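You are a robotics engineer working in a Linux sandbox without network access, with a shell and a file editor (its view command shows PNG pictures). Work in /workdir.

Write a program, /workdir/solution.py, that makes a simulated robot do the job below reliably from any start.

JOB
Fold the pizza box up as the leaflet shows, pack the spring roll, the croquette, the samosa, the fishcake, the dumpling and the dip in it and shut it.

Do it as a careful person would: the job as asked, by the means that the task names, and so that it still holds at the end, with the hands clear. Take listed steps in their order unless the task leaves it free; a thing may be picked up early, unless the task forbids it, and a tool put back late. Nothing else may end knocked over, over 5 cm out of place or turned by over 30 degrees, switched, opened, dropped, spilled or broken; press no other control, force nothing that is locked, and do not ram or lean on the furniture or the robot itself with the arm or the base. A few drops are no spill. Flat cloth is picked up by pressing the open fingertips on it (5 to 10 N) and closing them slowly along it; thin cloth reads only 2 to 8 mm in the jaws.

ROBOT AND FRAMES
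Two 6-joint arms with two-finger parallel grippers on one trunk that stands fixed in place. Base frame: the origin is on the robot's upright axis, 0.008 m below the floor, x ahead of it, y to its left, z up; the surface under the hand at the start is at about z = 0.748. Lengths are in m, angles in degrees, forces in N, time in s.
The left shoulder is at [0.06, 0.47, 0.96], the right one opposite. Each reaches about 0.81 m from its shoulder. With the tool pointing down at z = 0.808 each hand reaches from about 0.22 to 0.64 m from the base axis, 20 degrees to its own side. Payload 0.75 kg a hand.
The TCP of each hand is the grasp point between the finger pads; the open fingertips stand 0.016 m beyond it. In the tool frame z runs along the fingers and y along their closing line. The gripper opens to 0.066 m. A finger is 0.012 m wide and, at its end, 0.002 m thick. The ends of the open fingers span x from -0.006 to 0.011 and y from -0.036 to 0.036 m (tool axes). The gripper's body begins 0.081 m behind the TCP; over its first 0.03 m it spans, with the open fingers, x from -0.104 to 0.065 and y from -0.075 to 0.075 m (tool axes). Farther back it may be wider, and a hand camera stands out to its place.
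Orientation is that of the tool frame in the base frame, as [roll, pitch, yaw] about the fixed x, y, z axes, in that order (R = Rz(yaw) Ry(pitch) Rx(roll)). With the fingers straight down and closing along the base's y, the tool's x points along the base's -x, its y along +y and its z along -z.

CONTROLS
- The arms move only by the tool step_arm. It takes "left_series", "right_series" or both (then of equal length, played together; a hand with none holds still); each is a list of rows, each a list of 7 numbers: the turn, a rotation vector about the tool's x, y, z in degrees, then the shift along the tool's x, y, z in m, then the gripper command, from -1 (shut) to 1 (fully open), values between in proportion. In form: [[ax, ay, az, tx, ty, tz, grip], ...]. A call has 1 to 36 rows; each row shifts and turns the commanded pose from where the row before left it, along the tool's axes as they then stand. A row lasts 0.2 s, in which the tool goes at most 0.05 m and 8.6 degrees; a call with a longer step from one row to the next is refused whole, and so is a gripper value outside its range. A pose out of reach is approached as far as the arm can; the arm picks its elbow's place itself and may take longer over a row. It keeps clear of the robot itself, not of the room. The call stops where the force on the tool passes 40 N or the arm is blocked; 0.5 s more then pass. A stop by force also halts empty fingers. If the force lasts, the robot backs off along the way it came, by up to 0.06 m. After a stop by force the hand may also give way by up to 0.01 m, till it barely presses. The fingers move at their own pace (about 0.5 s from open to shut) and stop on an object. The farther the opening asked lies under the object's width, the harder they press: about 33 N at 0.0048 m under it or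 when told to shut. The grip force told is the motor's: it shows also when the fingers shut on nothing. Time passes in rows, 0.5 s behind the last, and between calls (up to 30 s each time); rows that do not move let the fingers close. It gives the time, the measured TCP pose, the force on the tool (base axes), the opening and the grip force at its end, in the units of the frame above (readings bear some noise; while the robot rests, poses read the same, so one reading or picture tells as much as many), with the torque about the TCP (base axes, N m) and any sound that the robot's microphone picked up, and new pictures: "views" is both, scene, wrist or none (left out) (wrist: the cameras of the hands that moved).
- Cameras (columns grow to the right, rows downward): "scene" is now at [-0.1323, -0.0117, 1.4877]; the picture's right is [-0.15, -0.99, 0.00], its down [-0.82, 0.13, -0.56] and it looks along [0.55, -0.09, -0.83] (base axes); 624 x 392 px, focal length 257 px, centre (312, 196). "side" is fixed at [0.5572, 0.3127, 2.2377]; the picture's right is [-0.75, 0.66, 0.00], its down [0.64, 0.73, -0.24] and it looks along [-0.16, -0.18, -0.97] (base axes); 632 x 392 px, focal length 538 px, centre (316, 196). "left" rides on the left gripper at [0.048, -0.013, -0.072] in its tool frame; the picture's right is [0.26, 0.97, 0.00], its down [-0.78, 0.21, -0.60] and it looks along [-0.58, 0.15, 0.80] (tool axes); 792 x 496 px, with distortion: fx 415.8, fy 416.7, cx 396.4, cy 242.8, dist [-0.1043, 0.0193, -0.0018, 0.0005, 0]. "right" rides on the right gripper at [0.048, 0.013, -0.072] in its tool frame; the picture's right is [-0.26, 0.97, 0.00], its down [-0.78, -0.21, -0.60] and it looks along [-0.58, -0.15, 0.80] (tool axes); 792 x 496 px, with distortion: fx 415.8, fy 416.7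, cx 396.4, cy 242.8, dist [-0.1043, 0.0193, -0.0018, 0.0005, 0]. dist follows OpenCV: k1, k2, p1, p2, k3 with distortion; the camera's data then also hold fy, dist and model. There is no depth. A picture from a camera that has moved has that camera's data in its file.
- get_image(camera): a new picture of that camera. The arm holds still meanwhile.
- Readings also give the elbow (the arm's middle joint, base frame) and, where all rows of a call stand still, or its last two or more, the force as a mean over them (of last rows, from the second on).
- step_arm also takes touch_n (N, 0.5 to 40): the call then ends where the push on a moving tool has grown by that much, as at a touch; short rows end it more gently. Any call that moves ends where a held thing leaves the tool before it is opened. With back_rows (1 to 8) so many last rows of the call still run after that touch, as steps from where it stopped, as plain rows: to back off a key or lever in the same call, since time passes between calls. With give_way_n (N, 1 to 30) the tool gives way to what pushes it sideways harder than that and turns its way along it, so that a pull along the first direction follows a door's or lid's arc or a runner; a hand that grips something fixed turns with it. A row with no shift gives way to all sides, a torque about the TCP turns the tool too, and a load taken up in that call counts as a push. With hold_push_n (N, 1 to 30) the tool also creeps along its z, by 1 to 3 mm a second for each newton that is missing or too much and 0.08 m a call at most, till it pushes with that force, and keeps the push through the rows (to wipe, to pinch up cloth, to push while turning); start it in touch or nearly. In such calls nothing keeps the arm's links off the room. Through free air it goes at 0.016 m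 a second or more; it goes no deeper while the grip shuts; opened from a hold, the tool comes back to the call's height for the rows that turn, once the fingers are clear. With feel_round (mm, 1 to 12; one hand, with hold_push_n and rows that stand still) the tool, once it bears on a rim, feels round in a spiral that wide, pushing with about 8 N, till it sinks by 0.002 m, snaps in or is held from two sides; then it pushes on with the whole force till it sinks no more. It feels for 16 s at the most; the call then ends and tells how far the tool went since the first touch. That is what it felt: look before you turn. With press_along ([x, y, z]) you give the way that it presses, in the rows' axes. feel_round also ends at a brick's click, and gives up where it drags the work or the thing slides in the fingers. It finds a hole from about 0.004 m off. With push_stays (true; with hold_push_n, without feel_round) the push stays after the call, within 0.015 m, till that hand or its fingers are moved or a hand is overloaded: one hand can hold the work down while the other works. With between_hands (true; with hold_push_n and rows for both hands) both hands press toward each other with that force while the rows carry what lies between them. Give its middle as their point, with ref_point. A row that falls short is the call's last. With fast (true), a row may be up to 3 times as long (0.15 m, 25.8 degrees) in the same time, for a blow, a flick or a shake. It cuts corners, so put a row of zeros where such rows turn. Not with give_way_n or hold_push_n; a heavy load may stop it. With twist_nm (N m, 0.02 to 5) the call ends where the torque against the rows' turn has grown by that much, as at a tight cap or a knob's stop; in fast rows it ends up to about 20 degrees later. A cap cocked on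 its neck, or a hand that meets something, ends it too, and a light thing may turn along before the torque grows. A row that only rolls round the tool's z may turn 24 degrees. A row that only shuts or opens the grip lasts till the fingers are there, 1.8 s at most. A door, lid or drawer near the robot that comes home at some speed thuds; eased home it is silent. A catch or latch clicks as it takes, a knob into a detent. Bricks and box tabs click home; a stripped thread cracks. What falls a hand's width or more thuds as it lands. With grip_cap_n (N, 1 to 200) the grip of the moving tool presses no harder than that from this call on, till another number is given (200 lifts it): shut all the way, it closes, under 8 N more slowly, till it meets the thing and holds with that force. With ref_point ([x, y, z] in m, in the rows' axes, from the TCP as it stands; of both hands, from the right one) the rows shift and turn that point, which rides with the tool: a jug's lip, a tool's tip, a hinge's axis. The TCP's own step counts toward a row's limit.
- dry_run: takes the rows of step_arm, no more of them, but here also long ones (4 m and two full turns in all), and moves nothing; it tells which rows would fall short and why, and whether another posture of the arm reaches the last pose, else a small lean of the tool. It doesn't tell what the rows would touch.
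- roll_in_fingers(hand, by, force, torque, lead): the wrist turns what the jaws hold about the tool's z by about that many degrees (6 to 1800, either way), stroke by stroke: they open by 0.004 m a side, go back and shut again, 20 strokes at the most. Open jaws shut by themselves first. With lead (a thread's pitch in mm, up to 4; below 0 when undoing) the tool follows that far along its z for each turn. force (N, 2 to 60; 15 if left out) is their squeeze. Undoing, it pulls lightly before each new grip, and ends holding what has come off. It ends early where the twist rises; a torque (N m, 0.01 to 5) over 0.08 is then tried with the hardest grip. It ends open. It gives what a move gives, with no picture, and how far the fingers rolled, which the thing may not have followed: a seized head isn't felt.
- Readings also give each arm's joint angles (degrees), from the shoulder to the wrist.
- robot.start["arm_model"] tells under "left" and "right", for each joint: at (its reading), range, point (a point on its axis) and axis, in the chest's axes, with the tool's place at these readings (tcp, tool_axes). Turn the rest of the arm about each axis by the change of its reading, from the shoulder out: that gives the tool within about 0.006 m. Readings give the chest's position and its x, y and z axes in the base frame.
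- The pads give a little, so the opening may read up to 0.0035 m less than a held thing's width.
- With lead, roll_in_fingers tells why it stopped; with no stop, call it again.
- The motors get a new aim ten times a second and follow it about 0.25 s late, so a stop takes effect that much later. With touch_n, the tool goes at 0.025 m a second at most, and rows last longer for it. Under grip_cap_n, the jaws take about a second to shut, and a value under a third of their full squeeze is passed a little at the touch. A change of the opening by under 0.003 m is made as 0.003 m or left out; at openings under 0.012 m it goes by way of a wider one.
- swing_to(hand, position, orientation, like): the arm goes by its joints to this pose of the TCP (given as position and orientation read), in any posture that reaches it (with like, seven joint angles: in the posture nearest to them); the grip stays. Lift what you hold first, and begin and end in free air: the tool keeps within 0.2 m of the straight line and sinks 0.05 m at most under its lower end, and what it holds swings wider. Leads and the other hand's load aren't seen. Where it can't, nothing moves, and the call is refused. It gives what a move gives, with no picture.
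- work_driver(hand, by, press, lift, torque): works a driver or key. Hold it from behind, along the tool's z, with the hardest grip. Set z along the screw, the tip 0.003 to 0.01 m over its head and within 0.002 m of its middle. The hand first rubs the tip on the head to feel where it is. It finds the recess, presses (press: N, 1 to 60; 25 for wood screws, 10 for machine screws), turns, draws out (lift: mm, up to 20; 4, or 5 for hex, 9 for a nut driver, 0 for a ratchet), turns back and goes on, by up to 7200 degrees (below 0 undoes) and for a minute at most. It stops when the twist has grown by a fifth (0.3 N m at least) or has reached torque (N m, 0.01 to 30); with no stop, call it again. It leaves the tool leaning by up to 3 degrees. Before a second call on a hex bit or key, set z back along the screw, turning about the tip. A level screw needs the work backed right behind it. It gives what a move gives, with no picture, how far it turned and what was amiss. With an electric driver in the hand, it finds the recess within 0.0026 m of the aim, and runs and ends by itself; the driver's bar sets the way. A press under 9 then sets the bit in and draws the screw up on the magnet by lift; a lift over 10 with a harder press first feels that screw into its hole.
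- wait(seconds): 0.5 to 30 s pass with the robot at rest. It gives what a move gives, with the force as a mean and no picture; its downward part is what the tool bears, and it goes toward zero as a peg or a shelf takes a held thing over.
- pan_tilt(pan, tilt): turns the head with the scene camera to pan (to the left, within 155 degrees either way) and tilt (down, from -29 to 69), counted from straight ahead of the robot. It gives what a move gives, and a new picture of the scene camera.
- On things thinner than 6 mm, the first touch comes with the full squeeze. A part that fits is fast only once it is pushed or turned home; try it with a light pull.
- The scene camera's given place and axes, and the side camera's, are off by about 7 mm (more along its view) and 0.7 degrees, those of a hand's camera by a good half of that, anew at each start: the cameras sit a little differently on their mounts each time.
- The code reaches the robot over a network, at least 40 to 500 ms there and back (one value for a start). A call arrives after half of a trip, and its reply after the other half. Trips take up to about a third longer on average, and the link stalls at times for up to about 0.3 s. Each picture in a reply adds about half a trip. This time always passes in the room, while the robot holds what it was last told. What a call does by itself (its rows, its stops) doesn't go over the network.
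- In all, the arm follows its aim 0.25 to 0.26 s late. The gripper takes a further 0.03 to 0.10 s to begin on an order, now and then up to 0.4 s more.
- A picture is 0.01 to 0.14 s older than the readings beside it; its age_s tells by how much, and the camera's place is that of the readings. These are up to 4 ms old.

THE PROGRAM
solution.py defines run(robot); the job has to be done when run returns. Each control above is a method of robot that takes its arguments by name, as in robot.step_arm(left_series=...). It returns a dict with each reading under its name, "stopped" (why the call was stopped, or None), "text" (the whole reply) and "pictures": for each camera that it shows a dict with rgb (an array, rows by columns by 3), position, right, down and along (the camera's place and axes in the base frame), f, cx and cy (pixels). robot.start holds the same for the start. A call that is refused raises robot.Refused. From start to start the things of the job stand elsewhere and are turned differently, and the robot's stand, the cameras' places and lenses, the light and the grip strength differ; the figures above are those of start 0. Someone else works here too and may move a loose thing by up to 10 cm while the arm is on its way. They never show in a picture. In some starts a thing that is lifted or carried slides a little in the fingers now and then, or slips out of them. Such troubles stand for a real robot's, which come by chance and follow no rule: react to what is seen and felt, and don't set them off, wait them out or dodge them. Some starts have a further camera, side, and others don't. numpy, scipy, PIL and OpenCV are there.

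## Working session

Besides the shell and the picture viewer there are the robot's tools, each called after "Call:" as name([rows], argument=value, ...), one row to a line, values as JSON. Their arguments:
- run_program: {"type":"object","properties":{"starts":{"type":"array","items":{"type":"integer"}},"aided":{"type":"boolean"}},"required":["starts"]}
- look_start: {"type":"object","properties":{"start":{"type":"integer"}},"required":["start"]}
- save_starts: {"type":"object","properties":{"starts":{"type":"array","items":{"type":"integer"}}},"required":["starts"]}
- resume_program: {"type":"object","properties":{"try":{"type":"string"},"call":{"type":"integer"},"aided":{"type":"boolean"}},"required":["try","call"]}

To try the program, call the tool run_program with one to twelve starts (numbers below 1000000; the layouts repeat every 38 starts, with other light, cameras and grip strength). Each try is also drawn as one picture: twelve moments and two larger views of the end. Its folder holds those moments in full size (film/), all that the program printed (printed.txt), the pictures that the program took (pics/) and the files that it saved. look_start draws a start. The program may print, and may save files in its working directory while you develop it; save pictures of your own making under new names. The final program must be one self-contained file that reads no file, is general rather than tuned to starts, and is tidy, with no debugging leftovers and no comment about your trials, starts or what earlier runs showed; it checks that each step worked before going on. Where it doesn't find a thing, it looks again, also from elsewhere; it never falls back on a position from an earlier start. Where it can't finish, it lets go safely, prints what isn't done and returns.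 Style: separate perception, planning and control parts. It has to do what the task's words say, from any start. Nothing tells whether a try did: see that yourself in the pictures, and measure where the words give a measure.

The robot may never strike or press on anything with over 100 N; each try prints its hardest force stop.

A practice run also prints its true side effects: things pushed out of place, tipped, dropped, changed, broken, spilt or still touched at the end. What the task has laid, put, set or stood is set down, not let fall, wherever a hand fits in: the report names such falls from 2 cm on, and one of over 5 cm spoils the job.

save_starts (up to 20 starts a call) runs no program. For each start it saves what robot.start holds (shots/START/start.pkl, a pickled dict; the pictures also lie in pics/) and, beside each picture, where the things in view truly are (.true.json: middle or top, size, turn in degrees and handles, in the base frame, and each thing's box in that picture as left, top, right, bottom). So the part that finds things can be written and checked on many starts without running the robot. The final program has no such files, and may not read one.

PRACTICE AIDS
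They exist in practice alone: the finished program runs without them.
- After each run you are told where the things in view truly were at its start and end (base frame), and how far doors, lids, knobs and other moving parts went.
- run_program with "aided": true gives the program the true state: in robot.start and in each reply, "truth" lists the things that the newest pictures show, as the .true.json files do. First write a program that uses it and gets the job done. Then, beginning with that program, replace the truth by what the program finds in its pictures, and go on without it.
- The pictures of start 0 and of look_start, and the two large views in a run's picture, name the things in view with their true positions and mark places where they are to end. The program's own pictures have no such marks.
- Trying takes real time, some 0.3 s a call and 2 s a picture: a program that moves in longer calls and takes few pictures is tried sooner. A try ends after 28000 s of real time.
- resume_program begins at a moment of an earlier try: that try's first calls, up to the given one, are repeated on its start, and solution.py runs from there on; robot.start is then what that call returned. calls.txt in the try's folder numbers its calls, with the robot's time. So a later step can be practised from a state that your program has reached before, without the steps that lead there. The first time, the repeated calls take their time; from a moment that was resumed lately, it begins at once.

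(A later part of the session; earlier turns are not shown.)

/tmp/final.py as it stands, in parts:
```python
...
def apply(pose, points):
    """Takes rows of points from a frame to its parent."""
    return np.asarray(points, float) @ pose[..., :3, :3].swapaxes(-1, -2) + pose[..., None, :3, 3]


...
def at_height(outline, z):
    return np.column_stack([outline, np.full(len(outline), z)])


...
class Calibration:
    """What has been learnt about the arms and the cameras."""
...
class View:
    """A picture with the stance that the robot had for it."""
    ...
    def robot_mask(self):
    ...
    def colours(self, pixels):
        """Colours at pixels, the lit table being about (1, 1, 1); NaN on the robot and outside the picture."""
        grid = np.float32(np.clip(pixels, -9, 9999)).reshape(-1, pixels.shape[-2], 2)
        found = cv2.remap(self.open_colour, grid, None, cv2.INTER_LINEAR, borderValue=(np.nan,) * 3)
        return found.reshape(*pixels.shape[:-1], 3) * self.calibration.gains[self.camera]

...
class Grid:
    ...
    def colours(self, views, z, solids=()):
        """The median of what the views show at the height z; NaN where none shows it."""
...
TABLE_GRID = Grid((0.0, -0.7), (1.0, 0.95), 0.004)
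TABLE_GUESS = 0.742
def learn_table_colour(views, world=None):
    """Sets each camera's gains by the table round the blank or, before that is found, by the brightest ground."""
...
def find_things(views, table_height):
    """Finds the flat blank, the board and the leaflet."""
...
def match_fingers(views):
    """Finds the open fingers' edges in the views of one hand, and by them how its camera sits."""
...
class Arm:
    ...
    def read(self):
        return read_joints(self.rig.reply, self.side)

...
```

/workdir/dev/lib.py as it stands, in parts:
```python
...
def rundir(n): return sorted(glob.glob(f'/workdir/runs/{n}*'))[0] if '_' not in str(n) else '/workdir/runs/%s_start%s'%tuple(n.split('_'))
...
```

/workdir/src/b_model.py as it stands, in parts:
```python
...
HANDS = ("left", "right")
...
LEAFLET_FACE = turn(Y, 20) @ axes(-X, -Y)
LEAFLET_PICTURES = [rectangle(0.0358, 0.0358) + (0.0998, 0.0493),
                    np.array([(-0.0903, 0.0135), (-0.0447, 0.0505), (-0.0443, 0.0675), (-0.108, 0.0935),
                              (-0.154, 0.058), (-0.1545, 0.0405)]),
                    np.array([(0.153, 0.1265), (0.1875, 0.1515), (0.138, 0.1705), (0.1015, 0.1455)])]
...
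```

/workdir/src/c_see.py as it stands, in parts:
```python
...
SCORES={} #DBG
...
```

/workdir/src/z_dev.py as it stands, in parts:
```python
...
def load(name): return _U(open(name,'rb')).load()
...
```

```bash
cd /workdir && cat src/c_see.py
```

```text
# ===========================================================================
# Perception: pictures
# ===========================================================================

CAMERAS = (*HANDS, "scene")
CARD_WARMTH = 0.31  # logarithm of the card's red over blue, against the table's
NOT_CARD = np.array([-2.75, 0, 3.75])  # colour weights that give 0 on card, however lit, and 1 on the table
BRIGHT = np.full(3, 2 / 3)
FIELD = at_height(list(product(np.arange(-1.3, 1.3, 0.016), np.arange(-0.85, 0.85, 0.016))), 1)  # rays through a picture
Edges = namedtuple("Edges", "parts points pixels normals weights")


class Calibration:
    """What has been learnt about the arms and the cameras."""

    def __init__(self):
        self.offsets = {side: np.zeros(6) for side in HANDS}  # true joint angles less the read ones
        self.mounts = {camera: np.zeros(6) for camera in CAMERAS}  # steps from the nominal camera poses
        self.gains = {camera: np.ones(3) for camera in CAMERAS}  # colour gains that make the table grey


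class View:
    """A picture with the stance that the robot had for it."""

    def __init__(self, reply, camera, calibration):
        self.camera, self.calibration, self.picture = camera, calibration, reply["pictures"][camera]
        self.joints = {side: read_joints(reply, side) for side in HANDS}
        self.gaps = {side: reply[f"{side}_finger_gap"] for side in HANDS}
        self.hidden = self.robot_mask()
        colour = cv2.GaussianBlur(self.picture["rgb"].astype(np.float32), (0, 0), 1.0) + 3
        self.colour = colour / np.percentile(colour[..., 0][~self.hidden], 80)

    @property
    def eye(self):
        """The camera's pose by the present calibration."""
        if self.camera in HANDS:
            side = self.camera
            nominal = forward(side, self.joints[side] + self.calibration.offsets[side]) @ CAMERA_MOUNT[side]
        else:
            nominal = shift(*self.picture["position"]) @ axes(self.picture["along"], np.array(self.picture["right"]))
        return nominal @ step_pose(self.calibration.mounts[self.camera])

    def project(self, points, eye):
        lens = self.picture
        x, y, z = np.moveaxis((points - place(eye)) @ eye[:3, :3], -1, 0)
        x, y = x / np.maximum(z, 0.002), y / np.maximum(z, 0.002)
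        if lens.get("dist") is not None:
            k1, k2, p1, p2, k3 = lens["dist"]
            r2 = np.minimum(x * x + y * y, 4)
            gain = 1 + r2 * (k1 + r2 * (k2 + r2 * k3)) + 2 * np.clip(p1 * y + p2 * x, -0.1, 0.1)
            x, y = x * gain + p2 * r2, y * gain + p1 * r2
        return np.stack([lens["f"] * x + lens["cx"], lens.get("fy", lens["f"]) * y + lens["cy"]], -1)

    def pixels_a_metre(self, points, eye):
        return self.picture["f"] / np.maximum((points - place(eye)) @ eye[:3, 2], 0.04)

    def robot_mask(self):
        mask, eye = np.zeros(self.picture["rgb"].shape[:2], np.uint8), self.eye
        far = apply(eye, 2 * FIELD)
        for pixel in self.project(far[depth_behind(ROBOT_BODY, place(eye), far) < 0], eye).astype(int).tolist():
            cv2.circle(mask, pixel, 6, 1, -1)
        for side in HANDS:
            if side == self.camera:
                sections = ((0.002, 0.006, 0.004), (-0.03, 0.016, 0.012), (-0.045, 0.023, 0.021), (-0.062, 0.031, 0.03))
                finger = np.array([(x, self.gaps[side] / 2 + y, z) for z, half, thick in sections
                                   for x in (-half, half) for y in (-0.002, thick)])
                mount = CAMERA_MOUNT[side] @ step_pose(self.calibration.mounts[side])
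                for s in 1, -1:
                    cv2.fillConvexPoly(mask, cv2.convexHull(np.int32(self.project(finger * (1, s, 1), mount))), 1)
            else:
                balls = arm_balls(side, self.joints[side] + self.calibration.offsets[side], self.gaps[side])
                radii = (BALL_RADII + 0.006) * self.pixels_a_metre(balls, eye)
                ahead = (balls - place(eye)) @ eye[:3, 2] > 0.03
                for middle, radius in zip(self.project(balls, eye)[ahead], radii[ahead]):
                    cv2.circle(mask, middle.astype(int).tolist(), int(radius), 1, -1)
        return mask > 0

    @cached_property
    def open_colour(self):
        return np.where(self.hidden[..., None], np.nan, self.colour).astype(np.float32)

    def colours(self, pixels):
        """Colours at pixels, the lit table being about (1, 1, 1); NaN on the robot and outside the picture."""
        grid = np.float32(np.clip(pixels, -9, 9999)).reshape(-1, pixels.shape[-2], 2)
        found = cv2.remap(self.open_colour, grid, None, cv2.INTER_LINEAR, borderValue=(np.nan,) * 3)
        return found.reshape(*pixels.shape[:-1], 3) * self.calibration.gains[self.camera]

    def across(self, points, along, outward, eye):
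        """Pixels of points on an edge, and the picture's direction straight out across the edge."""
        pixels = self.project(points, eye)
        normals = unit((self.project(points + 1e-4 * along, eye) - pixels)[..., ::-1] * (1, -1))
        out = np.sum(normals * (self.project(points + 1e-4 * outward, eye) - pixels), -1, keepdims=True)
        return pixels, np.where(out < 0, -normals, normals)


def warmth(colours):
    return np.log(colours[..., 0] / colours[..., 2])


def strongest_rise(profiles, steps, reach, either_way=False):
    """Where along each profile (sampled at the steps, in pixels) it rises most within reach, and by how much."""
    rise, steps = profiles[:, 8:] - profiles[:, :-8], steps[4:-4]
    rise = np.nan_to_num(np.where(either_way, abs(rise), rise))
    best = (rise * np.maximum(1 - (steps / (reach + 2)) ** 4, 0)).argmax(1)
    strength = rise[np.arange(len(rise)), best]
    share = np.maximum(rise - 0.7 * strength[:, None], 0) * (abs(steps - steps[best, None]) < 3.5)
    return share @ steps / (share.sum(1) + 1e-9), strength


# ===========================================================================
# Perception: finding things in views from above
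# ===========================================================================

class Grid:
    """Level cells over a part of the table."""

    def __init__(self, low, high, cell):
        self.low, self.cell = np.asarray(low, float), cell
        self.xy = np.stack(np.meshgrid(*[np.arange(a, b, cell) for a, b in zip(low, high)], indexing="ij"), -1)

    def cells(self, points):
        return (points[..., :2] - self.low) / self.cell

    def covered(self, frame, outlines):
        return filled([self.cells(apply(frame, at_height(outline, 0))) for outline in outlines], self.xy.shape[:2])

    def colours(self, views, z, solids=()):
        """The median of what the views show at the height z; NaN where none shows it."""
        points = at_height(self.xy.reshape(-1, 2), z)
        layers = []
        for view in views:
            pixels = view.project(points, view.eye)
            pixels[depth_behind([*ROBOT_BODY, *solids], place(view.eye), points) < 0] = -9
            layers.append(view.colours(pixels.reshape(self.xy.shape)))
        layers = np.array(layers)
        order = np.argsort(layers.sum(-1, keepdims=True), 0)
        middle = np.take_along_axis(order, np.isfinite(layers[..., :1]).sum(0, keepdims=True) // 2, 0)
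        return np.take_along_axis(layers, middle, 0)[0]

    def search(self, layers, band, yaws, spread=(0, 0), bonus=0):
        """Where a pattern fits best: score, x, y and yaw.

        Each layer gives outlines, a map of what belongs inside them and one of what belongs in a band round them.
        Seen aslant, the top and the foot of a rounded thing stand off its outline by the spread.
        """
        size = max(np.linalg.norm(outline, axis=1).max() for outlines, _, _ in layers for outline in outlines)
        half = int((size + band + np.linalg.norm(spread)) / self.cell) + 1
        found = []
        for yaw in yaws:
            score = np.zeros(self.xy.shape[:2]) + bonus
            for outlines, inside, outside in layers:
                turned = [outline @ turn(Z, -yaw)[:2, :2] for outline in outlines]
                shape = filled([np.vstack([rim, 0.7 * rim + spread, 0.7 * rim - spread]) / self.cell + half for rim in turned],
                               (2 * half + 1,) * 2)
                ring = (distance_transform_edt(~shape) * self.cell < band) & ~shape
                for values, mask in (inside, shape), (outside, ring):
                    score += cv2.filter2D(np.float32(np.nan_to_num(values)), -1, np.float32(mask / mask.sum()),
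                                          borderType=cv2.BORDER_CONSTANT) / (2 * len(layers))
            best = cv2.GaussianBlur(score, (0, 0), 0.002 / self.cell).argmax()
            found.append((score.flat[best], *self.xy.reshape(-1, 2)[best], yaw))
        return max(found)


def filled(polygons, shape):
    mask = np.zeros(shape, np.uint8)
    for polygon in polygons:
        cv2.fillConvexPoly(mask, cv2.convexHull(np.int32(np.round(polygon[:, ::-1] * 16))), 1, shift=4)
    return mask > 0


def likeness(value, wanted, within):
    """1 near the wanted value, 0 at the given distance from it, -1 far off."""
    return np.clip(2.5 * (1 - abs(value - wanted) / within), -1, 1)


TABLE_GRID = Grid((0.0, -0.7), (1.0, 0.95), 0.004)
TABLE_GUESS = 0.742


def learn_table_colour(views, world=None):
    """Sets each camera's gains by the table round the blank or, before that is found, by the brightest ground."""
    if world is None:
        points = at_height(Grid((0.25, -0.3), (0.55, 0.6), 0.01).xy.reshape(-1, 2), TABLE_GUESS)
    else:
        away = distance_transform_edt(~TABLE_GRID.covered(world.box.frame, BLANK_OUTLINES)) * TABLE_GRID.cell
        points = at_height(TABLE_GRID.xy[(away > 0.012) & (away < 0.04)], world.table_height)
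    for camera in CAMERAS:
        colours = np.vstack([view.colours(view.project(points, view.eye)) for view in views if view.camera == camera])
        colours = colours[np.isfinite(colours[:, 0])]
        if len(colours) > 50:
            colours = colours[colours[:, 2] >= np.percentile(colours[:, 2], 85 if world is None else 40)]
            views[0].calibration.gains[camera] *= np.median(colours[:, :1] / colours, axis=0)


def find_things(views, table_height):
    """Finds the flat blank, the board and the leaflet."""
    def found(name, layers, yaws, taken=False):
        score, x, y, yaw = TABLE_GRID.search(layers, 0.028, yaws, bonus=-1.0 * taken)
        SCORES[name]=score #DBG
        if score < 0.33:
            raise Setback(f"the {name} was not found")
        return flat_pose(x, y, table_height, yaw)

    colours = TABLE_GRID.colours(views, table_height + 0.005)
    card = likeness(warmth(colours), CARD_WARMTH + 0.06, 0.22)
    box = found("blank", [(BLANK_OUTLINES, card, -card)], range(-90, 91, 2))
    slate = np.minimum(likeness(warmth(colours), -0.4, 0.22), likeness(colours[..., 2], 0.55, 0.35))
    board = found("board", [([BOARD_OUTLINE], slate, likeness(warmth(colours), 0.1, 0.25))], range(0, 180, 3))
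    layers = []
    for outline in LEAFLET_PICTURES:
        middle = apply(LEAFLET_FACE, at_height(outline, 0)).mean(0)
        warm = warmth(TABLE_GRID.colours(views, table_height + middle[2]))
        layers.append(([circle(0.03) + middle[:2]], likeness(warm, 0.5, 0.35), likeness(warm, -0.1, 0.22)))
    leaflet = found("leaflet", layers, range(-60, 61, 2), TABLE_GRID.covered(box, [np.vstack(BLANK_OUTLINES)]))
    return World(Box(box @ shift(z=CARD / 2)), board, leaflet)


def map_table(views, world):
    """For each cell, how far it lies within the table, and how far from the other things that lie there."""
    def depth_within(mask):
        return (distance_transform_edt(mask) - distance_transform_edt(~mask)) * TABLE_GRID.cell

    def smoothed(mask):
        return cv2.medianBlur(np.uint8(mask), 7) > 0

    colours = TABLE_GRID.colours(views, world.table_height, [LEAFLET.at(world.leaflet)])
    known = (TABLE_GRID.covered(world.box.frame, BLANK_OUTLINES) | TABLE_GRID.covered(world.board, [BOARD_OUTLINE])
             | TABLE_GRID.covered(world.leaflet, [rectangle(0.12, 0.23) + (0.1, 0)]))
    gaudy = smoothed((warmth(colours) > 0.6) | (colours[..., 0] > 1.3 * colours[..., 1])) & (depth_within(known) < -0.03)
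    pieces, _ = label(smoothed(known | ((warmth(colours) > -0.09) & (colours[..., 0] > 0.45))) & ~gaudy)
    ground = pieces == pieces[tuple(TABLE_GRID.cells(place(world.box.frame)).astype(int))]
    ground &= filled([np.argwhere(ground & (depth_within(known) < -0.012))], ground.shape)  # the blank may overhang
    before_edge = (np.cumsum(ground, 0) == 0) & ground.any(0)
    return np.array([depth_within(ground), depth_within((ground | before_edge) & ~gaudy)])


def roundness(colours, radius):
    """How well the edges at the radius (in cells) round each cell follow a circle, from -1 to 1."""
    def twice_turned(vectors, faint):
        return vectors ** 2 / (abs(vectors) ** 2 + faint ** 2)

    down, across = np.gradient(cv2.GaussianBlur(np.log(colours[..., 1]), (0, 0), 0.8))
    edges = twice_turned(np.nan_to_num(down + 1j * across), 0.012)
    steps = np.arange(-int(radius) - 2, int(radius) + 3)
    spokes = steps[:, None] + 1j * steps
    ring = np.maximum(2 - abs(abs(spokes) - radius), 0)
    return fftconvolve(edges, twice_turned(spokes.conj(), 0.1) * ring / ring.sum(), "same").real


def food_cues(colours, food, cell):
    """Maps of what speaks for the food's inside, for its surroundings and, as white hardly stands out, for its rim."""
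    warm, red = warmth(colours), np.log(colours[..., 0] / colours[..., 1])
    if food.tint[0] > CARD_WARMTH:
        kind = np.minimum(likeness(warm, 1.2, 0.62), likeness(red / np.maximum(warm, 0.1), 0.37, 0.2))
        hue = likeness(red / np.maximum(warm, 0.1), food.tint[1] / food.tint[0], 0.08)
        return np.minimum(kind, 0.75 + 0.25 * hue), -kind, np.zeros(kind.shape)
    kind = np.minimum(likeness(warm, 0, 0.28), likeness(colours[..., 0], 1.4, 0.9))
    hue = likeness(2 * red - warm, 2 * food.tint[1] - food.tint[0], 0.1)
    return np.minimum(kind, 0.75 + 0.25 * hue), 0.3 * (kind < 0), roundness(colours, food.outline.max() / cell) - 0.6


def find_foods(views, names, middle, reach, height, solids=()):
    """Finds those of the foods that stand at the given height within reach of a place; their frames by name."""
    grid = Grid(middle[:2] - reach - 0.05, middle[:2] + reach + 0.05, 0.0015)
    taken, found = np.zeros(grid.xy.shape[:2], bool), {}
    eyes = np.array([place(view.eye) - height * Z for view in views])
    steepness = (1 + (cdist(eyes[:, :2], grid.xy.reshape(-1, 2)) / eyes[:, 2:]) ** 2).reshape(-1, 1, *taken.shape) ** -4

    @cache
    def cues(name):
        food = FOODS[name]
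        maps = np.array([food_cues(grid.colours([view], height + food.height * food.widest, solids), food, grid.cell)
                         for view in views])
        weights = steepness * np.isfinite(maps[:, :1])
        return *np.nansum(weights * maps[:, :2], 0) / (weights.sum(0) + 1e-6), maps[:, 2].max(0)

    def search(name):
        food, (inside, outside, rim) = FOODS[name], cues(name)
        spread = 0.85 * food.height * (1 - food.widest) * np.mean((middle - eyes)[:, :2] / eyes[:, 2:], 0)
        layer = [food.outline], np.where(taken, -1, inside), np.where(taken, 0.3, outside)
        return grid.search([layer], 0.007, range(0, food.period, 12 if reach else 3), spread, rim), name

    while len(found) < len(names):
        (score, x, y, yaw), name = max(search(name) for name in names if name not in found)
        SCORES[name]=score #DBG
        if score < 0.45:
            break
        found[name] = flat_pose(x, y, height, yaw)
        taken |= grid.covered(found[name], [1.1 * FOODS[name].outline])
    return found


SCORES={} #DBG
# ===========================================================================
# Perception: fitting the models to the edges in the pictures
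# ===========================================================================

PARTS = [*PANELS, "board", "leaflet"]


def part_rims():
    """Points round all flat parts: their part, place, outward direction and half thickness."""
    shapes = [(name, panel.outline, 0.006, CARD / 2) for name, panel in PANELS.items()]
    shapes += [("board", BOARD_OUTLINE, 0.012, BOARD_HEIGHT / 2)]
    shapes += [("leaflet", outline, 0.012, 0.0) for outline in LEAFLET_PICTURES]
    rows = [(PARTS.index(name), point, outward, half)
            for name, outline, spacing, half in shapes for point, outward in zip(*rim_of(outline, spacing))]
    return [np.array(column) for column in zip(*rows)]


RIM_PARTS, RIM_POINTS, RIM_OUTWARD, RIM_HALF = part_rims()


def part_frames(world):
    return np.concatenate([world.box.frames, [world.board @ shift(z=BOARD_HEIGHT / 2), world.leaflet @ LEAFLET_FACE]])


def moved(frames, points, share=1):
    """Takes each point by its own frame to the base frame; with a share of 0, each direction."""
    return np.einsum("...ij,...j->...i", frames[..., :3, :3], points) + share * place(frames)


def match_edges(view, eye, world, names, metres, pixels):
    """Finds the outlines of the named parts in a view, within the given metres plus pixels of where they are expected.

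    All points of the outline that should show are returned; those that were not found have no weight.
    """
    chosen = np.isin(RIM_PARTS, [PARTS.index(name) for name in names])
    parts, points, outward = RIM_PARTS[chosen], RIM_POINTS[chosen], RIM_OUTWARD[chosen]
    frames, origin = part_frames(world)[parts], place(eye)
    sight = moved(inverse(frames), origin) - points
    points = points - np.sign(sight[:, 2:] * np.sum(sight * outward, 1, keepdims=True)) * RIM_HALF[chosen, None] * Z
    along, spots = moved(frames, np.cross(Z, outward), 0), moved(frames, points)
    beside = unit(np.cross(along, spots - origin))
    beside *= np.sign(np.sum(beside * moved(frames, outward + np.sign(points * Z), 0), 1, keepdims=True))
    behind = depth_behind(world.box.solids, origin, spots + 0.003 * beside)
    on_card = np.isfinite(np.minimum(behind, depth_behind(world.box.solids, origin, spots + 0.008 * beside)))
    middles, normals = view.across(spots, along, beside, eye)
    shown = depth_behind([*world.box.solids, *ROBOT_BODY, LEAFLET.at(world.leaflet)], origin, spots) > -0.003
    shown &= np.isfinite(view.colours(middles[:, None] + normals[:, None] * [[-3], [3]])).all((1, 2))
    shown &= ~on_card | (np.isfinite(behind) & (behind > 0.015))
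    if not shown.any():
        return Edges(parts[:0], points[:0], middles[:0], normals[:0], np.zeros(0))
    parts, points, middles, normals, on_card = parts[shown], points[shown], middles[shown], normals[shown], on_card[shown]
    reach = pixels + metres * view.pixels_a_metre(spots[shown], eye)[:, None]
    steps = np.arange(-int(reach.max()) - 5, int(reach.max()) + 5.1, 0.5)
    colours = view.colours(middles[:, None] + normals[:, None] * steps[:, None])
    mix = np.where((on_card | (parts == PARTS.index("board")))[:, None], BRIGHT, NOT_CARD)
    offsets, strength = strongest_rise(np.einsum("nsc,nc->ns", colours, mix), steps, reach, on_card[:, None])
    return Edges(parts, points, middles + normals * offsets[:, None], normals,
                 (strength > 0.22) * np.where(on_card, 0.5, 1.0))


def outline_share(views, world, name):
    """How much of a thing's outline the views bear out."""
    weights = np.concatenate([match_edges(view, view.eye, world, [name], 0, 5).weights for view in views])
    return weights.sum() / (len(weights) + 15)


def misfit(view, eye, frames, edges):
    """Pixels by which each edge point is off."""
    return np.sum((view.project(moved(frames[edges.parts], edges.points), eye) - edges.pixels) * edges.normals, 1)


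def softened(errors, scale):
    """Lets errors beyond the scale count for ever less."""
    return np.sign(errors) * np.sqrt(np.log1p((errors / scale) ** 2))


MOUNT_SPREAD = np.array([0.3, 0.3, 0.3, 0.004, 0.004, 0.004])
OFFSET_SPREAD = np.array([0.8, 0.6, 0.8, 2.5, 2.5, 2.5])


def match_fingers(views):
    """Finds the open fingers' edges in the views of one hand, and by them how its camera sits."""
    view, rows = views[0], []
    for s in 1, -1:
        for start, end, count in (((-0.0039, 0, 0), (0.0038, 0, 0), 6),
                                  ((-0.00545, 0.0001, -0.002), (-0.01315, 0.0018, -0.03), 8),
                                  ((0.0054, 0.0027, -0.002), (0.01215, 0.00655, -0.025), 8)):
            line = np.linspace(start, end, count)
            rows += [np.multiply((p + Y * FULL_GAP / 2, unit(line[-1] - line[0]), p - (0, 0.002, -0.015)), (1, s, 1))
                     for p in line]
    points, along, outward = np.moveaxis(rows, 1, 0)
    light = np.sqrt(np.mean([other.colour.mean(2) for other in views], axis=0))
    mount = np.zeros(6)

    def eye(step):
        return CAMERA_MOUNT[view.camera] @ step_pose(step)

    for reach in 35, 20, 8, 4, 3:
        middles, normals = view.across(points, along, outward, eye(mount))
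        steps = np.arange(-reach - 5, reach + 5.1, 0.5)
        lines = middles[:, None] + normals[:, None] * steps[:, None]
        offsets, _ = strongest_rise(map_coordinates(light, [lines[..., 1], lines[..., 0]], order=1), steps, reach)
        edges = Edges(np.zeros(len(points), int), points, middles + normals * offsets[:, None], normals, 1)
        mount = least_squares(lambda step: np.r_[softened(misfit(view, eye(step), SAME[None], edges), reach / 3),
                                                 step / MOUNT_SPREAD], mount, x_scale=MOUNT_SPREAD).x
    view.calibration.mounts[view.camera] = mount
    return edges


def calibrate(views, fingers, world, reaches):
    """Fits the joints' offsets, the cameras' mounts and the things' places to all views together."""
    calibration = views[0].calibration
    spread = np.r_[np.tile(OFFSET_SPREAD, 2), np.tile(MOUNT_SPREAD, 2), 2 * MOUNT_SPREAD,
                   np.tile([0.05, 0.05, 10], 3), 0.02]

    def adopt(x):
        calibration.offsets = dict(zip(HANDS, x[:12].reshape(2, 6)))
        calibration.mounts = dict(zip(CAMERAS, x[12:30].reshape(3, 6)))
        box, board, leaflet = [frame @ flat_pose(dx, dy, x[39], yaw) for frame, (dx, dy, yaw)
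                               in zip((world.box.frame, world.board, world.leaflet), x[30:39].reshape(3, 3))]
        return World(Box(box), board, leaflet)

    def errors(x):
        frames, parts = part_frames(adopt(x)), [x / spread]
        for view, edges in zip(views, matches):
            off = softened(misfit(view, view.eye, frames, edges), reach / 3) * reach / 3
            parts.append(off * edges.weights * (4 if view.camera == "scene" else 2) / np.sqrt(len(off) + 20))
        for side in HANDS:
            view = next(view for view in views if view.camera == side)
            eye = CAMERA_MOUNT[side] @ step_pose(calibration.mounts[side])
            parts.append(softened(misfit(view, eye, SAME[None], fingers[side]), 2))
        return np.concatenate(parts)

    for reach in reaches:
        matches = [match_edges(view, view.eye, world, PARTS, 0, reach / (3 if view.camera == "scene" else 1))
                   for view in views]
        start = np.concatenate([*calibration.offsets.values(), *calibration.mounts.values(), np.zeros(10)])
        world = adopt(least_squares(errors, start, x_scale=spread, max_nfev=8, method="lm").x)
    return world


# ===========================================================================
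# Perception: following the box as it is folded and moved
# ===========================================================================

def contrast(views, guesses, names, every):
    """For a stack of guessed boxes, how plainly the views show edges round the named panels."""
    chosen = np.flatnonzero(np.isin(RIM_PARTS, [PARTS.index(name) for name in names]))[::every]
    frames = guesses.frames[:, RIM_PARTS[chosen]]
    spots = moved(frames, RIM_POINTS[chosen])
    along, outward = [moved(frames, way, 0) for way in (np.cross(Z, RIM_OUTWARD[chosen]), RIM_OUTWARD[chosen])]
    total = 0
    for view in views:
        pixels, normals = view.across(spots, along, outward, view.eye)
        step = normals * (1 + 0.005 * view.pixels_a_metre(spots, view.eye))[..., None]
        inner, outer = view.colours(pixels - step), view.colours(pixels + step)
        edge = np.clip(np.maximum((outer - inner) @ NOT_CARD, abs((outer - inner) @ BRIGHT)), 0, 0.5)
        total += np.nansum(edge - np.clip(inner @ NOT_CARD - 0.4, 0, 0.5), -1)
    return total


def search_place(views, box, names, metres, degrees):
    offsets = np.arange(-metres, metres + 0.001, 0.006)
    x, y = np.reshape(np.meshgrid(offsets, offsets), (2, -1))
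    found = []
    for yaw in range(-degrees, degrees + 1, max(degrees // 25, 2)):
        frames = box.frame @ flat_pose(x, y, 0, yaw)
        scores = contrast(views, box.placed(frames), names, 4)
        found.append((scores.max(), frames[scores.argmax()]))
    return box.placed(max(found, key=lambda pair: pair[0])[1])


def search_angles(views, box, ranges):
    """Tries the angles in the ranges, crease by crease; creases that lie close one after another are tried together."""
    chains = [chain for chain in (FRONT, BACK) if set(chain) <= set(ranges)]
    for group in chains + [[name] for name in PANELS if name in ranges and name not in sum(chains, ())]:
        angles = np.array(list(product(*[np.arange(ranges[name][0], ranges[name][1] + 1, max(2.0, 4 * len(group) - 6))
                                         for name in group])))
        scores = contrast(views, box.folded(dict(zip(group, angles.T))), carried_by(group), len(group))
        box = box.folded(dict(zip(group, angles[scores.argmax()])))
    return box


def fit_box(views, world, box, names):
    """Fits the box's place and the named creases to the edges in the views, as the first view's hand has it.

    Gives the box, the share of its outline that was found, and for each crease the length of edge that bears it out.
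    """
    play = np.array([0.25, 0.25, 0.25, 0.002, 0.002, 0.002])
    spread = np.r_[0.01, 0.01, 3, [8] * len(names), play * (1, 1, 1, 0.25, 0.25, 0.25), np.tile(play, len(views) - 1)]
    eyes = [view.eye for view in views]

    def unpack(x):
        angles = {name: box.angles[name] + change for name, change in zip(names, x[3:])}
        guess = box.placed(box.frame @ flat_pose(x[0], x[1], 0, x[2])).folded(angles)
        steps = x[3 + len(names):].reshape(-1, 6)
        return World(guess, world.board, world.leaflet), [eye @ step_pose(step) for eye, step in zip(eyes, steps)]

    def match(x, metres):
        guess, looks = unpack(x)
        matches = [match_edges(view, eye, guess, PANELS, metres, 2) for view, eye in zip(views, looks)]
        scales = [0.7 + metres / 4 * view.pixels_a_metre(moved(guess.box.frames[edges.parts], edges.points), eye)
                  for view, eye, edges in zip(views, looks, matches)]
        return matches, np.concatenate(scales), np.concatenate([edges.weights for edges in matches])

    def offsets(x):
        guess, looks = unpack(x)
        return np.concatenate([misfit(view, eye, guess.box.frames, edges) for view, eye, edges in zip(views, looks, matches)])

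    x = np.zeros(len(spread))
    for metres in 0.008, 0.005, 0.003:
        matches, scales, weights = match(x, metres)
        x = least_squares(lambda x: np.r_[softened(offsets(x), scales) * weights * 0.7, x / spread], x,
                          x_scale=spread, max_nfev=6).x
    parts = np.concatenate([edges.parts for edges in matches])
    votes = np.where((weights > 0) & (abs(offsets(x)) < 2.2 * scales), 1, -1)
    support = {name: 0.006 * votes[np.isin(parts, [PARTS.index(part) for part in carried_by([name])])].sum() for name in names}
    return unpack(x)[0].box, (votes > 0).sum() / (len(votes) + 15), support


def track_box(views, world, ranges):
    """The box as the views show it, the creases named in ranges being sought anew; raises if they leave it in doubt."""
    def fit(metres, degrees):
        guess = search_place(views, world.box, set(PANELS) - carried_by(ranges), metres, degrees)
        return fit_box(views, world, search_angles(views, guess, ranges), loose)

    lid_is_up = sum(world.box.angles[name] for name in BACK) > 10
    loose = [name for name in PANELS if name in ranges or lid_is_up and name in BACK]
    fits = [fit(0, 0), fit(0.018, 6)]
    for enough, degrees in (0.7, 40), (0.6, 100):
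        if max(share for _, share, _ in fits) < enough:
            fits.append(fit(0.132, degrees))
    box, share, support = max(fits, key=lambda found: found[1])
    if share < 0.6:
        raise Setback("the box was not seen clearly")
    for name in set(ranges) - set(FRONT[1:]):
        if support[name] < 0.04:
            raise Setback(f"the {name} was not seen clearly")
    return box
```

```bash
cd /workdir && cat dev/leaf.py; grep -h "share leaflet" runs/09[0-9]_*/out.txt runs/100_*/out.txt | awk '{print $4,$5}' | sort -k2 | tr '\n' ';'; echo; head -20 runs/100_start342/out.txt | cut -c1-200; cat mk.sh; cat src/z_dev.py
```

```text
exec(open('/workdir/dev/lib.py').read())
from multiprocessing import Pool
def one(d):
    s=int(d.split('start')[1]); n,b=load(d+'/ck_0.pkl'); V=[revive(d,l,b.rig.calibration) for l in load(d+'/survey.pkl')]; w=b.world; T=offline_world(s%38).leaflet
    E=[match_edges(v,v.eye,w,['leaflet'],0,5) for v in V]
    return '%s leaf %s y%d ref %s y%d'%(d[-11:],mm(place(w.leaflet)[:2]),yaw_of(w.leaflet),mm(place(T)[:2]),yaw_of(T))+' | '+' '.join('%d/%d'%((e.weights>0).sum(),len(e.weights)) for e in E[:8])+' all %d/%d'%(sum((e.weights>0).sum() for e in E),sum(len(e.weights) for e in E))
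if __name__=='__main__':
    for r in Pool(2).imap(one,sorted(glob.glob('/workdir/runs/08[568]_start*'))): print(r,flush=True)
0.90 0.43;0.90 0.45;0.92 0.45;0.90 0.47;0.90 0.48;0.87 0.49;0.93 0.50;0.90 0.52;0.91 0.52;0.91 0.52;0.91 0.52;0.87 0.53;0.91 0.53;0.92 0.53;0.93 0.53;0.83 0.54;0.86 0.54;0.88 0.54;0.83 0.55;0.93 0.55;0.85 0.56;0.88 0.56;0.83 0.57;0.85 0.57;0.88 0.57;0.88 0.57;0.93 0.57;0.84 0.58;0.86 0.58;0.92 0.58;0.92 0.58;0.84 0.59;0.86 0.59;0.87 0.59;0.91 0.59;0.85 0.60;0.86 0.60;0.91 0.60;0.92 0.60;0.93 0.60;0.92 0.61;0.93 0.61;0.89 0.62;0.93 0.62;
[26] EXC [('survey', 1839), ('find_things', 638), ('found', 625)] Setback('the leaflet was not found')
[54] EXC [('survey', 1839), ('find_things', 638), ('found', 625)] Setback('the leaflet was not found')
[82] share board 0.93 0.67
[82] share leaflet 0.93 0.62
[116] foods 0 spr84:? cro86:? sam88:? fis80:? dum86:? dip92:?
[120] look 0 box 320 194 y21.7
[120] survey box 320 194 y21.7 leaf 544 183 2 off [-0.9  0.1 -0.   3.  -1.4 -1.4] [-0.3 -0.2 -0.4  2.2 -0.9 -0. ] di sa cr du sp fi
[120] CK 0 t=243 real=238
[125] look 1 box 321 194 y21.7
[125] ready l[fbe,0,0,1] l[fs,0.1,9,1]
[138] [-2 g61.2 f6 F10][5 g60.8 f6 F16][13 g60.4 f6 F19][21 g60.0 f6 F14][29 g55.2 f6 F9][38 g55.0 f6 F7]
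[146] look 2 box 324 190 y21.5 fbe=21
[151] look 3 box 324 191 y21.4
[151] ready l[fs,0.1,9,1]
[168] [-3 g61.8 f12 F14][5 g61.2 f12 F18][13 g60.2 f12 F18][21 g53.6 f4 F9][29 g43.0 f0 F17][38 g31.6 f0 F9]
[176] look 4 box 326 191 y22.1 fs=5
[176] ready l[fs,0.1,9,1]
[187] STOPPED stopped in row 6 (left hand): the held thing left the tool; the commanded pose is now the measured one
[190] [-3 g61.2 f12 F15][5 g60.4 f13 F16][13 g59.2 f12 F18][21 g51.6 f6 F18][29 g40.0 f0 F8][38 g28.4 f0 F7]
[198] look 5 box 325 191 y23.5 fs=5
#!/bin/bash
# mk.sh main.py [checkpoint.pkl ...]
cd /workdir; m=$1; shift
(cat src/[a-z]_*.py $m; echo -n "RESUME=["; for f in "$@"; do echo -n "'/workdir/$(ls $f)',"; done; echo "]") > solution.py
python3 -m py_compile solution.py

# ---- development harness ----
import pickle, builtins, time, traceback, sys
np.set_printoptions(precision=3, suppress=True, linewidth=200)
class Log:
    def __init__(s,robot):
        s.robot=robot; s.log=[]; s.start=robot.start; s.Refused=robot.Refused; s.T={}; s.age={}; s.add('start',{},robot.start)
    def add(s,n,k,r):
        s.log.append((n,k,{a:(b if a!='pictures' else {c:{x:y for x,y in p.items() if x!='rgb'} for c,p in b.items()}) for a,b in r.items() if a!='text'}))
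        for c,p in r.get('pictures',{}).items():
            p['file']='c%04d_%s.jpg'%(s.n(),c); cv2.imwrite(p['file'],p['rgb'][...,::-1],[cv2.IMWRITE_JPEG_QUALITY,95,cv2.IMWRITE_JPEG_SAMPLING_FACTOR,cv2.IMWRITE_JPEG_SAMPLING_FACTOR_444])
        if n=='step_arm': s.T={}
        for t in r.get('truth',[]) if r.get('pictures') else []: s.T[t['name'].replace('pizza box ','').replace('left','near').replace('right','far').replace('lid wing','wing')]=t
        if r.get('stopped'): dbg('STOPPED',r['stopped'][:110])
        if r.get('heard'): dbg('HEARD',r['heard'])
        for a in r:
            if 'leant' in a or 'out of reach' in a: dbg('NOTE',a,r[a])
    def n(s): return len(s.log)-1+CALL0
    def __getattr__(s,n):
        if n.startswith('__'): raise AttributeError(n)
        def f(**k):
            if TAPE and s.n()<TAPE['upto']:
                n0,k0,r=TAPE['log'][s.n()+1-TAPE['n0']]; assert n0==n,(s.n(),n0,n)
                for h in k:
                    if 'series' in h and (np.shape(k[h])!=np.shape(k0.get(h)) or abs(np.subtract(k[h],k0[h])).max()>1e-4): dbg('TAPE differs')
                r=dict(r,pictures={c:dict(p,rgb=cv2.imread(TAPE['dir']+'/c%04d_%s.jpg'%(s.n()+1,c))[...,::-1]) for c,p in r.get('pictures',{}).items()})
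            else: r=getattr(s.robot,n)(**k)
            s.add(n,k,r); return r
        return f
def dbg(*a): builtins.print('[%d]'%LOG.n() if LOG else '',*a,file=OUT or sys.stdout,flush=True)
def short(n): return ''.join(w[0] for w in n.split())+('g' if 'wing' in n else '')
def mm(v): return ' '.join(str(int(round(1e3*x))) for x in np.ravel(v))
class _P(pickle.Pickler):
    def persistent_id(s,o):
        if o is LOG and o is not None: return 'LOG'
        if (isinstance(o,type) or type(o) is type(dbg)) and globals().get(o.__name__) is o and o.__module__==Log.__module__: return o.__name__
class _U(pickle.Unpickler):
    def persistent_load(s,i): return globals()[i]
def dump(name,state):
    with open(name,'wb') as f: _P(f).dump(state)
def load(name): return _U(open(name,'rb')).load()
def checkpoint(name,state): dump('ck_%s.pkl'%name.replace(' ','_'),(LOG.n(),state)); dbg('CK',name,'t=%d real=%d'%(state.rig.reply['clock'],time.time()-T0))
def light(v): return dict(camera=v.camera,joints=v.joints,gaps=v.gaps,picture={k:x for k,x in v.picture.items() if k!='rgb'})
def box_report(b,names=()):
    T=LOG.T; t=T.get('pizza box'); s='box %s y%.1f'%(mm(place(b.frame)[:2]),yaw_of(b.frame))
    if t: s+=' err %s %.1f t%g'%(mm(place(b.frame)-t['centre']),yaw_of(b.frame)-t['yaw'],t['tilt'])
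    for n in PANELS:
        tv=T.get(n,{}).get('now')
        if n in names or (tv is not None and abs(tv-b.angles[n])>6): s+=' %s%s=%d'%('' if n in names else '!',short(n),round(b.angles[n]))+('' if tv is None else '/%d'%round(tv))
    return s
TAPE={}
def taped(): return TAPE and LOG.n()<TAPE['upto'] and 'truth' not in TAPE['log'][0][2]
def tape(d,upto):
    d='/workdir/runs/'+d; L=pickle.load(open(d+'/log.pkl','rb')); TAPE.update(dir=d,log=L,upto=upto,n0=load(d+'/ck_end.pkl')[0]-len(L)+1)
    looks={l['n']:l['result'] for l in load(d+'/looks.pkl')[2]}; f=track_box
    def g(*a,**k):
        if LOG.n()>upto: return f(*a,**k)
        if looks[LOG.n()] is None: raise Setback('taped')
        return Box(*looks[LOG.n()])
    globals()['track_box']=g
def snap(*cams):
    if 'truth' not in LOG.start or taped(): return
    for c in cams: r=LOG.get_image(camera=c)
    t=LOG.T.get('pizza box'); R=[x for n,k,x in LOG.log if 'clock' in x and 'left_wrist_force' in x][-1]; h=cams[0]
    dbg('snap',*([mm(t['centre']),'y%g t%g'%(t['yaw'],t['tilt'])] if t else []),*['%s%d'%(short(n),round(LOG.T[n]['now'])) for n in PANELS if n in LOG.T and abs(LOG.T[n]['now'])>1],'F%d,%d,%d g%.1f'%(*R[h+'_wrist_force'],R[h+'_finger_gap']*1e3))
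def fsnap(arm,name):
    if 'truth' not in LOG.start or taped(): return
    LOG.get_image(camera=arm.side); t=LOG.T.get(name); dbg('  ',name,*([mm(t['centre']),'y%g t%g'%(t['yaw'],t['tilt']),'in hand',mm(apply(inverse(arm.hand),t['centre']))] if t else []),'g%.1f f%.1f'%(arm.gap*1e3,arm.rig.reply[arm.side+'_finger_force']))
LOOKS=[]; FLOOKS=[]
def _foods(r,views,names,middle,reach,height,solids=()):
    a=(middle,reach,height,solids)
    FLOOKS.append(dict(views=[light(v) for v in views],names=list(names),args=a,truth=dict(LOG.T),result=r)); dump('flooks.pkl',FLOOKS); T=LOG.T
    dbg('foods',len(FLOOKS)-1,*[n[:3]+'%d'%(100*SCORES.get(n,0))+(':none' if n not in r else ':?' if n not in T else ':'+mm((place(r[n])-T[n]['centre'])[:2]).replace(' ',',')) for n in names])
def wrap(owner,name,after):
    get,put=(owner.__getitem__,owner.__setitem__) if isinstance(owner,dict) else (partial(getattr,owner),partial(setattr,owner)); f=get(name)
    def g(*a,**k):
        try: r=f(*a,**k)
        except Setback as e:
            if LOG: after(e,*a,**k)
            raise
        if LOG: after(r,*a,**k)
        return r
    put(name,g)
def _track(r,views,world,ranges,*a,**k):
    bad=isinstance(r,Setback); LOOKS.append(dict(n=LOG.n(),views=[light(v) for v in views],frame=world.box.frame,angles=world.box.angles,ranges=ranges,truth=dict(LOG.T),result=None if bad else (r.frame,r.angles)))
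    dbg('look',len(LOOKS)-1,*(('FAIL',r,box_report(world.box,ranges)) if bad else (box_report(r,ranges),)))
def _survey(r,b):
    if isinstance(r,Setback): return
    c=b.rig.calibration; T={t['name']:t for n,k,x in LOG.log for t in x.get('truth',[])}; LOG.T={'pizza box':T['pizza box']} if T else {}
    dbg('survey',box_report(b.box),'leaf',mm(place(b.world.leaflet)[:2]),round(yaw_of(b.world.leaflet)),'off',*[o.round(1) for o in c.offsets.values()],*[n[:2]+(str(round(1e3*np.linalg.norm((place(F)-T[n]['centre'])[:2]))) if n in T else '') for n,F in b.world.foods.items()])
def _cal(r,views,*a): dump('survey.pkl',[light(v) for v in views])
wrap(globals(),'find_foods',_foods); wrap(globals(),'track_box',_track); wrap(globals(),'calibrate',_cal); wrap(globals(),'find_things',_cal); wrap(Bench,'survey',_survey)
def wayname(w): return w.side[0]+str([round(float(x),3) if not isinstance(x,str) else short(x) for x in w.pose.args]+[float(x) for x in w.pose.keywords.values()]).replace(' ','').replace("'",'').replace('.0,',',').replace('.0]',']')
wrap(Planner,'find_move',lambda r,*a:dbg('MOVE',*((r,) if isinstance(r,Setback) else (r[0] and wayname(r[0]),'to',mm(place(r[1][-1])[:2]),round(yaw_of(r[1][-1]))))))
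wrap(Bench,'get_ready',lambda r,*a:isinstance(r,Setback) or dbg('ready',*[wayname(w) for w in r]))
wrap(Arm,'grip_card',lambda r,a:0.0012<a.gap<0.003 or dbg('grip gap',a.gap))
STEPS[0]=(STEPS[0][0],Bench.survey)
def exc(e): dbg('EXC',[(f.name,f.lineno) for f in traceback.extract_tb(e.__traceback__) if f.name not in('g','run','main','steps','see_through')],repr(e))
def steps(job,a,b=99):
    for i,(text,action) in list(enumerate(STEPS))[a:b]:
        if not see_through(job,text,action): dbg('GAVE UP',text); job.rest_arms(); return
        checkpoint(str(i),job); save(job)
def save(job): pickle.dump(LOG.log,open('log.pkl','wb')); dump('looks.pkl',(job.rig.calibration,job.world,LOOKS))
LOG=OUT=None; CALL0=0; T0=time.time()
def run(robot):
    global LOG,OUT,CALL0,T0
    OUT=open('out.txt','w'); LOG=Log(robot); T0=time.time()
    if RESUME and robot.start['clock']>1:
        CALL0,job=min(map(load,RESUME),key=lambda c:sum(np.linalg.norm(np.subtract(c[1].rig.reply[h+'_position'],robot.start[h+'_position'])) for h in HANDS) if 'left_position' in robot.start else abs(c[1].rig.reply['clock']+1-robot.start['clock']))
    else: job=Bench(LOG)
    try: main(job)
    except Exception as e: exc(e)
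    finally: save(job); checkpoint('end',job)
```

```bash
cd /workdir && cat dev/lib.py; cat > dev/leaf2.py <<'E'
exec(open('/workdir/dev/lib.py').read())
def views_of(d,a,b,cal):
    L=pickle.load(open(d+'/log.pkl','rb')); V=[]
    for i in range(a,b+1):
        n,k,r=L[i]
        if n=='wait': last=r
        if n=='get_image':
            c=k['camera']; r=dict(r,pictures={c:dict(r['pictures'][c],rgb=cv2.imread(d+'/c%04d_%s.jpg'%(i,c))[...,::-1])})
            V.append(View(last|r,c,cal))
    return V
if __name__=='__main__':
  ims=[]
  for name in sys.argv[1:]:
    d=rundir(name); cal=Calibration(); views=views_of(d,1,26,cal)
    fingers = {side: match_fingers([view for view in views if view.camera == side]) for side in HANDS}
    for view in views: view.hidden = view.robot_mask()
    learn_table_colour(views)
    try: w=find_things(views,TABLE_GUESS)
    except Setback as e: print(e)
    print(name,SCORES,cal.gains)
    row=[]
    for outline in LEAFLET_PICTURES:
        middle = apply(LEAFLET_FACE, at_height(outline, 0)).mean(0)
        c=TABLE_GRID.colours(views, TABLE_GUESS + middle[2]); row.append(np.uint8(np.clip(np.nan_to_num(c)*180,0,255))[::-1,::-1,::-1])
    ims.append(np.hstack(row))
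  cv2.imwrite('/tmp/m.png',cv2.resize(np.vstack(ims),None,fx=1.5,fy=1.5))
E
rm -f /tmp/m.png; python3 dev/leaf2.py 100_342 095_312 100_343; grep -n "LEAFLET" src/b_model.py
```

```text
import pickle,json,glob,sys,time,os
for f in sorted(glob.glob('/workdir/src/[a-y]_*.py')): exec(compile(open(f).read(),f,'exec'))
np.set_printoptions(precision=3,suppress=True,linewidth=200)
def things(s):
    T={}
    for f in glob.glob(f'/workdir/shots/{s}/pics/*.true.json'):
        for t in json.load(open(f))['things']: T[t['name']]=t
    return T
def overlay(view,world,eye=None,names=PARTS,scale=1.0):
    eye=view.eye if eye is None else eye; im=np.clip(view.colour[...,::-1]*view.calibration.gains[view.camera][::-1]*190,0,255).astype(np.uint8).copy(); im[view.hidden,0]=110
    e=match_edges(view,eye,world,names,0.002,3); uv=view.project(moved(part_frames(world)[e.parts],e.points),eye); im=cv2.resize(im,None,fx=scale,fy=scale,interpolation=cv2.INTER_AREA)
    for p,w in zip((uv+0.5)*scale-0.5,e.weights): cv2.circle(im,np.int32(p*16).tolist(),20,(0,0,255) if w==0 else (0,255,0) if w==1 else (255,255,0),-1,16,4)
    return im
def sheet(ims,cols,out='/tmp/m.png',labels=None):
    h=max(i.shape[0] for i in ims);w=max(i.shape[1] for i in ims); S=np.zeros((h*((len(ims)+cols-1)//cols),w*cols,3),np.uint8)
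    for k,i in enumerate(ims):
        S[k//cols*h:,k%cols*w:][:i.shape[0],:i.shape[1]]=i
        if labels: cv2.putText(S,str(labels[k]),(k%cols*w+3,k//cols*h+14),0,0.5,(0,255,255),1,16)
    cv2.imwrite(out,S)
exec(compile(open('/workdir/src/z_dev.py').read(),'/workdir/src/z_dev.py','exec'))
def rundir(n): return sorted(glob.glob(f'/workdir/runs/{n}*'))[0] if '_' not in str(n) else '/workdir/runs/%s_start%s'%tuple(n.split('_'))
def revive(d,l,cal):
    v=View.__new__(View); v.camera=l['camera']; v.calibration=cal; v.picture=l['picture']|{'rgb':cv2.imread(d+'/'+l['picture']['file'])[...,::-1]}; v.joints=l['joints']; v.gaps=l['gaps']; v.hidden=v.robot_mask()
    colour=cv2.GaussianBlur(v.picture["rgb"].astype(np.float32),(0,0),1.0)+3; v.colour=colour/np.percentile(colour[...,0][~v.hidden],80); return v
def offline_world(s):
    f,b,l,m,foods=pickle.load(open('/workdir/dev/worlds.pkl','rb'))[s]; w=World(Box(f),b,l); w.table_map=m; w.foods=foods; return w
def plan_pic(w,boxes,k=0.75):
    im=np.uint8(np.dstack([w.table_map[0]>0,w.table_map[1]>0,w.table_map[0]>0])*200).copy(); P=lambda F,o:[np.int32(TABLE_GRID.cells(apply(F,at_height(o,0)))[:,::-1])]
    im[:45]//=2; cv2.fillPoly(im,P(w.board,BOARD_OUTLINE),(150,80,30)); cv2.fillPoly(im,P(w.leaflet,rectangle(.0965,.21)+(.0965,0)),(0,200,255))
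    for n,F in w.foods.items(): cv2.fillPoly(im,P(F,FOODS[n].outline),(255,255,255))
    for b,c in zip(boxes,[(0,0,0),(0,0,255),(255,0,0),(255,0,255),(0,120,0),(0,120,120)]*3):
        for n,F in zip(PANELS,b.frames): cv2.polylines(im,P(F,PANELS[n].outline),True,c)
    return cv2.resize(im[::-1,::-1][30:,40:340],None,fx=k,fy=k,interpolation=cv2.INTER_AREA)
the leaflet was not found
100_342 {'blank': np.float64(0.6004179120063782), 'board': np.float64(0.4606870263814926), 'leaflet': np.float64(0.3059781678020954)} {'left': array([1.   , 1.023, 1.166]), 'right': array([1.   , 0.993, 1.108]), 'scene': array([1.   , 1.024, 1.193])}
the leaflet was not found
095_312 {'blank': np.float64(0.8808790445327759), 'board': np.float64(0.5616567805409431), 'leaflet': np.float64(0.3143523037433624)} {'left': array([1.   , 1.076, 1.284]), 'right': array([1.   , 1.068, 1.285]), 'scene': array([1.   , 1.042, 1.217])}
100_343 {'blank': np.float64(0.6490213125944138), 'board': np.float64(0.443009153008461), 'leaflet': np.float64(0.47973763942718506)} {'left': array([1.   , 1.091, 1.333]), 'right': array([1.   , 1.083, 1.293]), 'scene': array([1.   , 1.043, 1.239])}
193:LEAFLET = Solid.prism([(0, 0), (0.193, 0), (0.0965, 0.265)], -0.21, 0.21).at(turn(X, 90))
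194:LEAFLET_FACE = turn(Y, 20) @ axes(-X, -Y)
195:LEAFLET_PICTURES = [rectangle(0.0358, 0.0358) + (0.0998, 0.0493),
```

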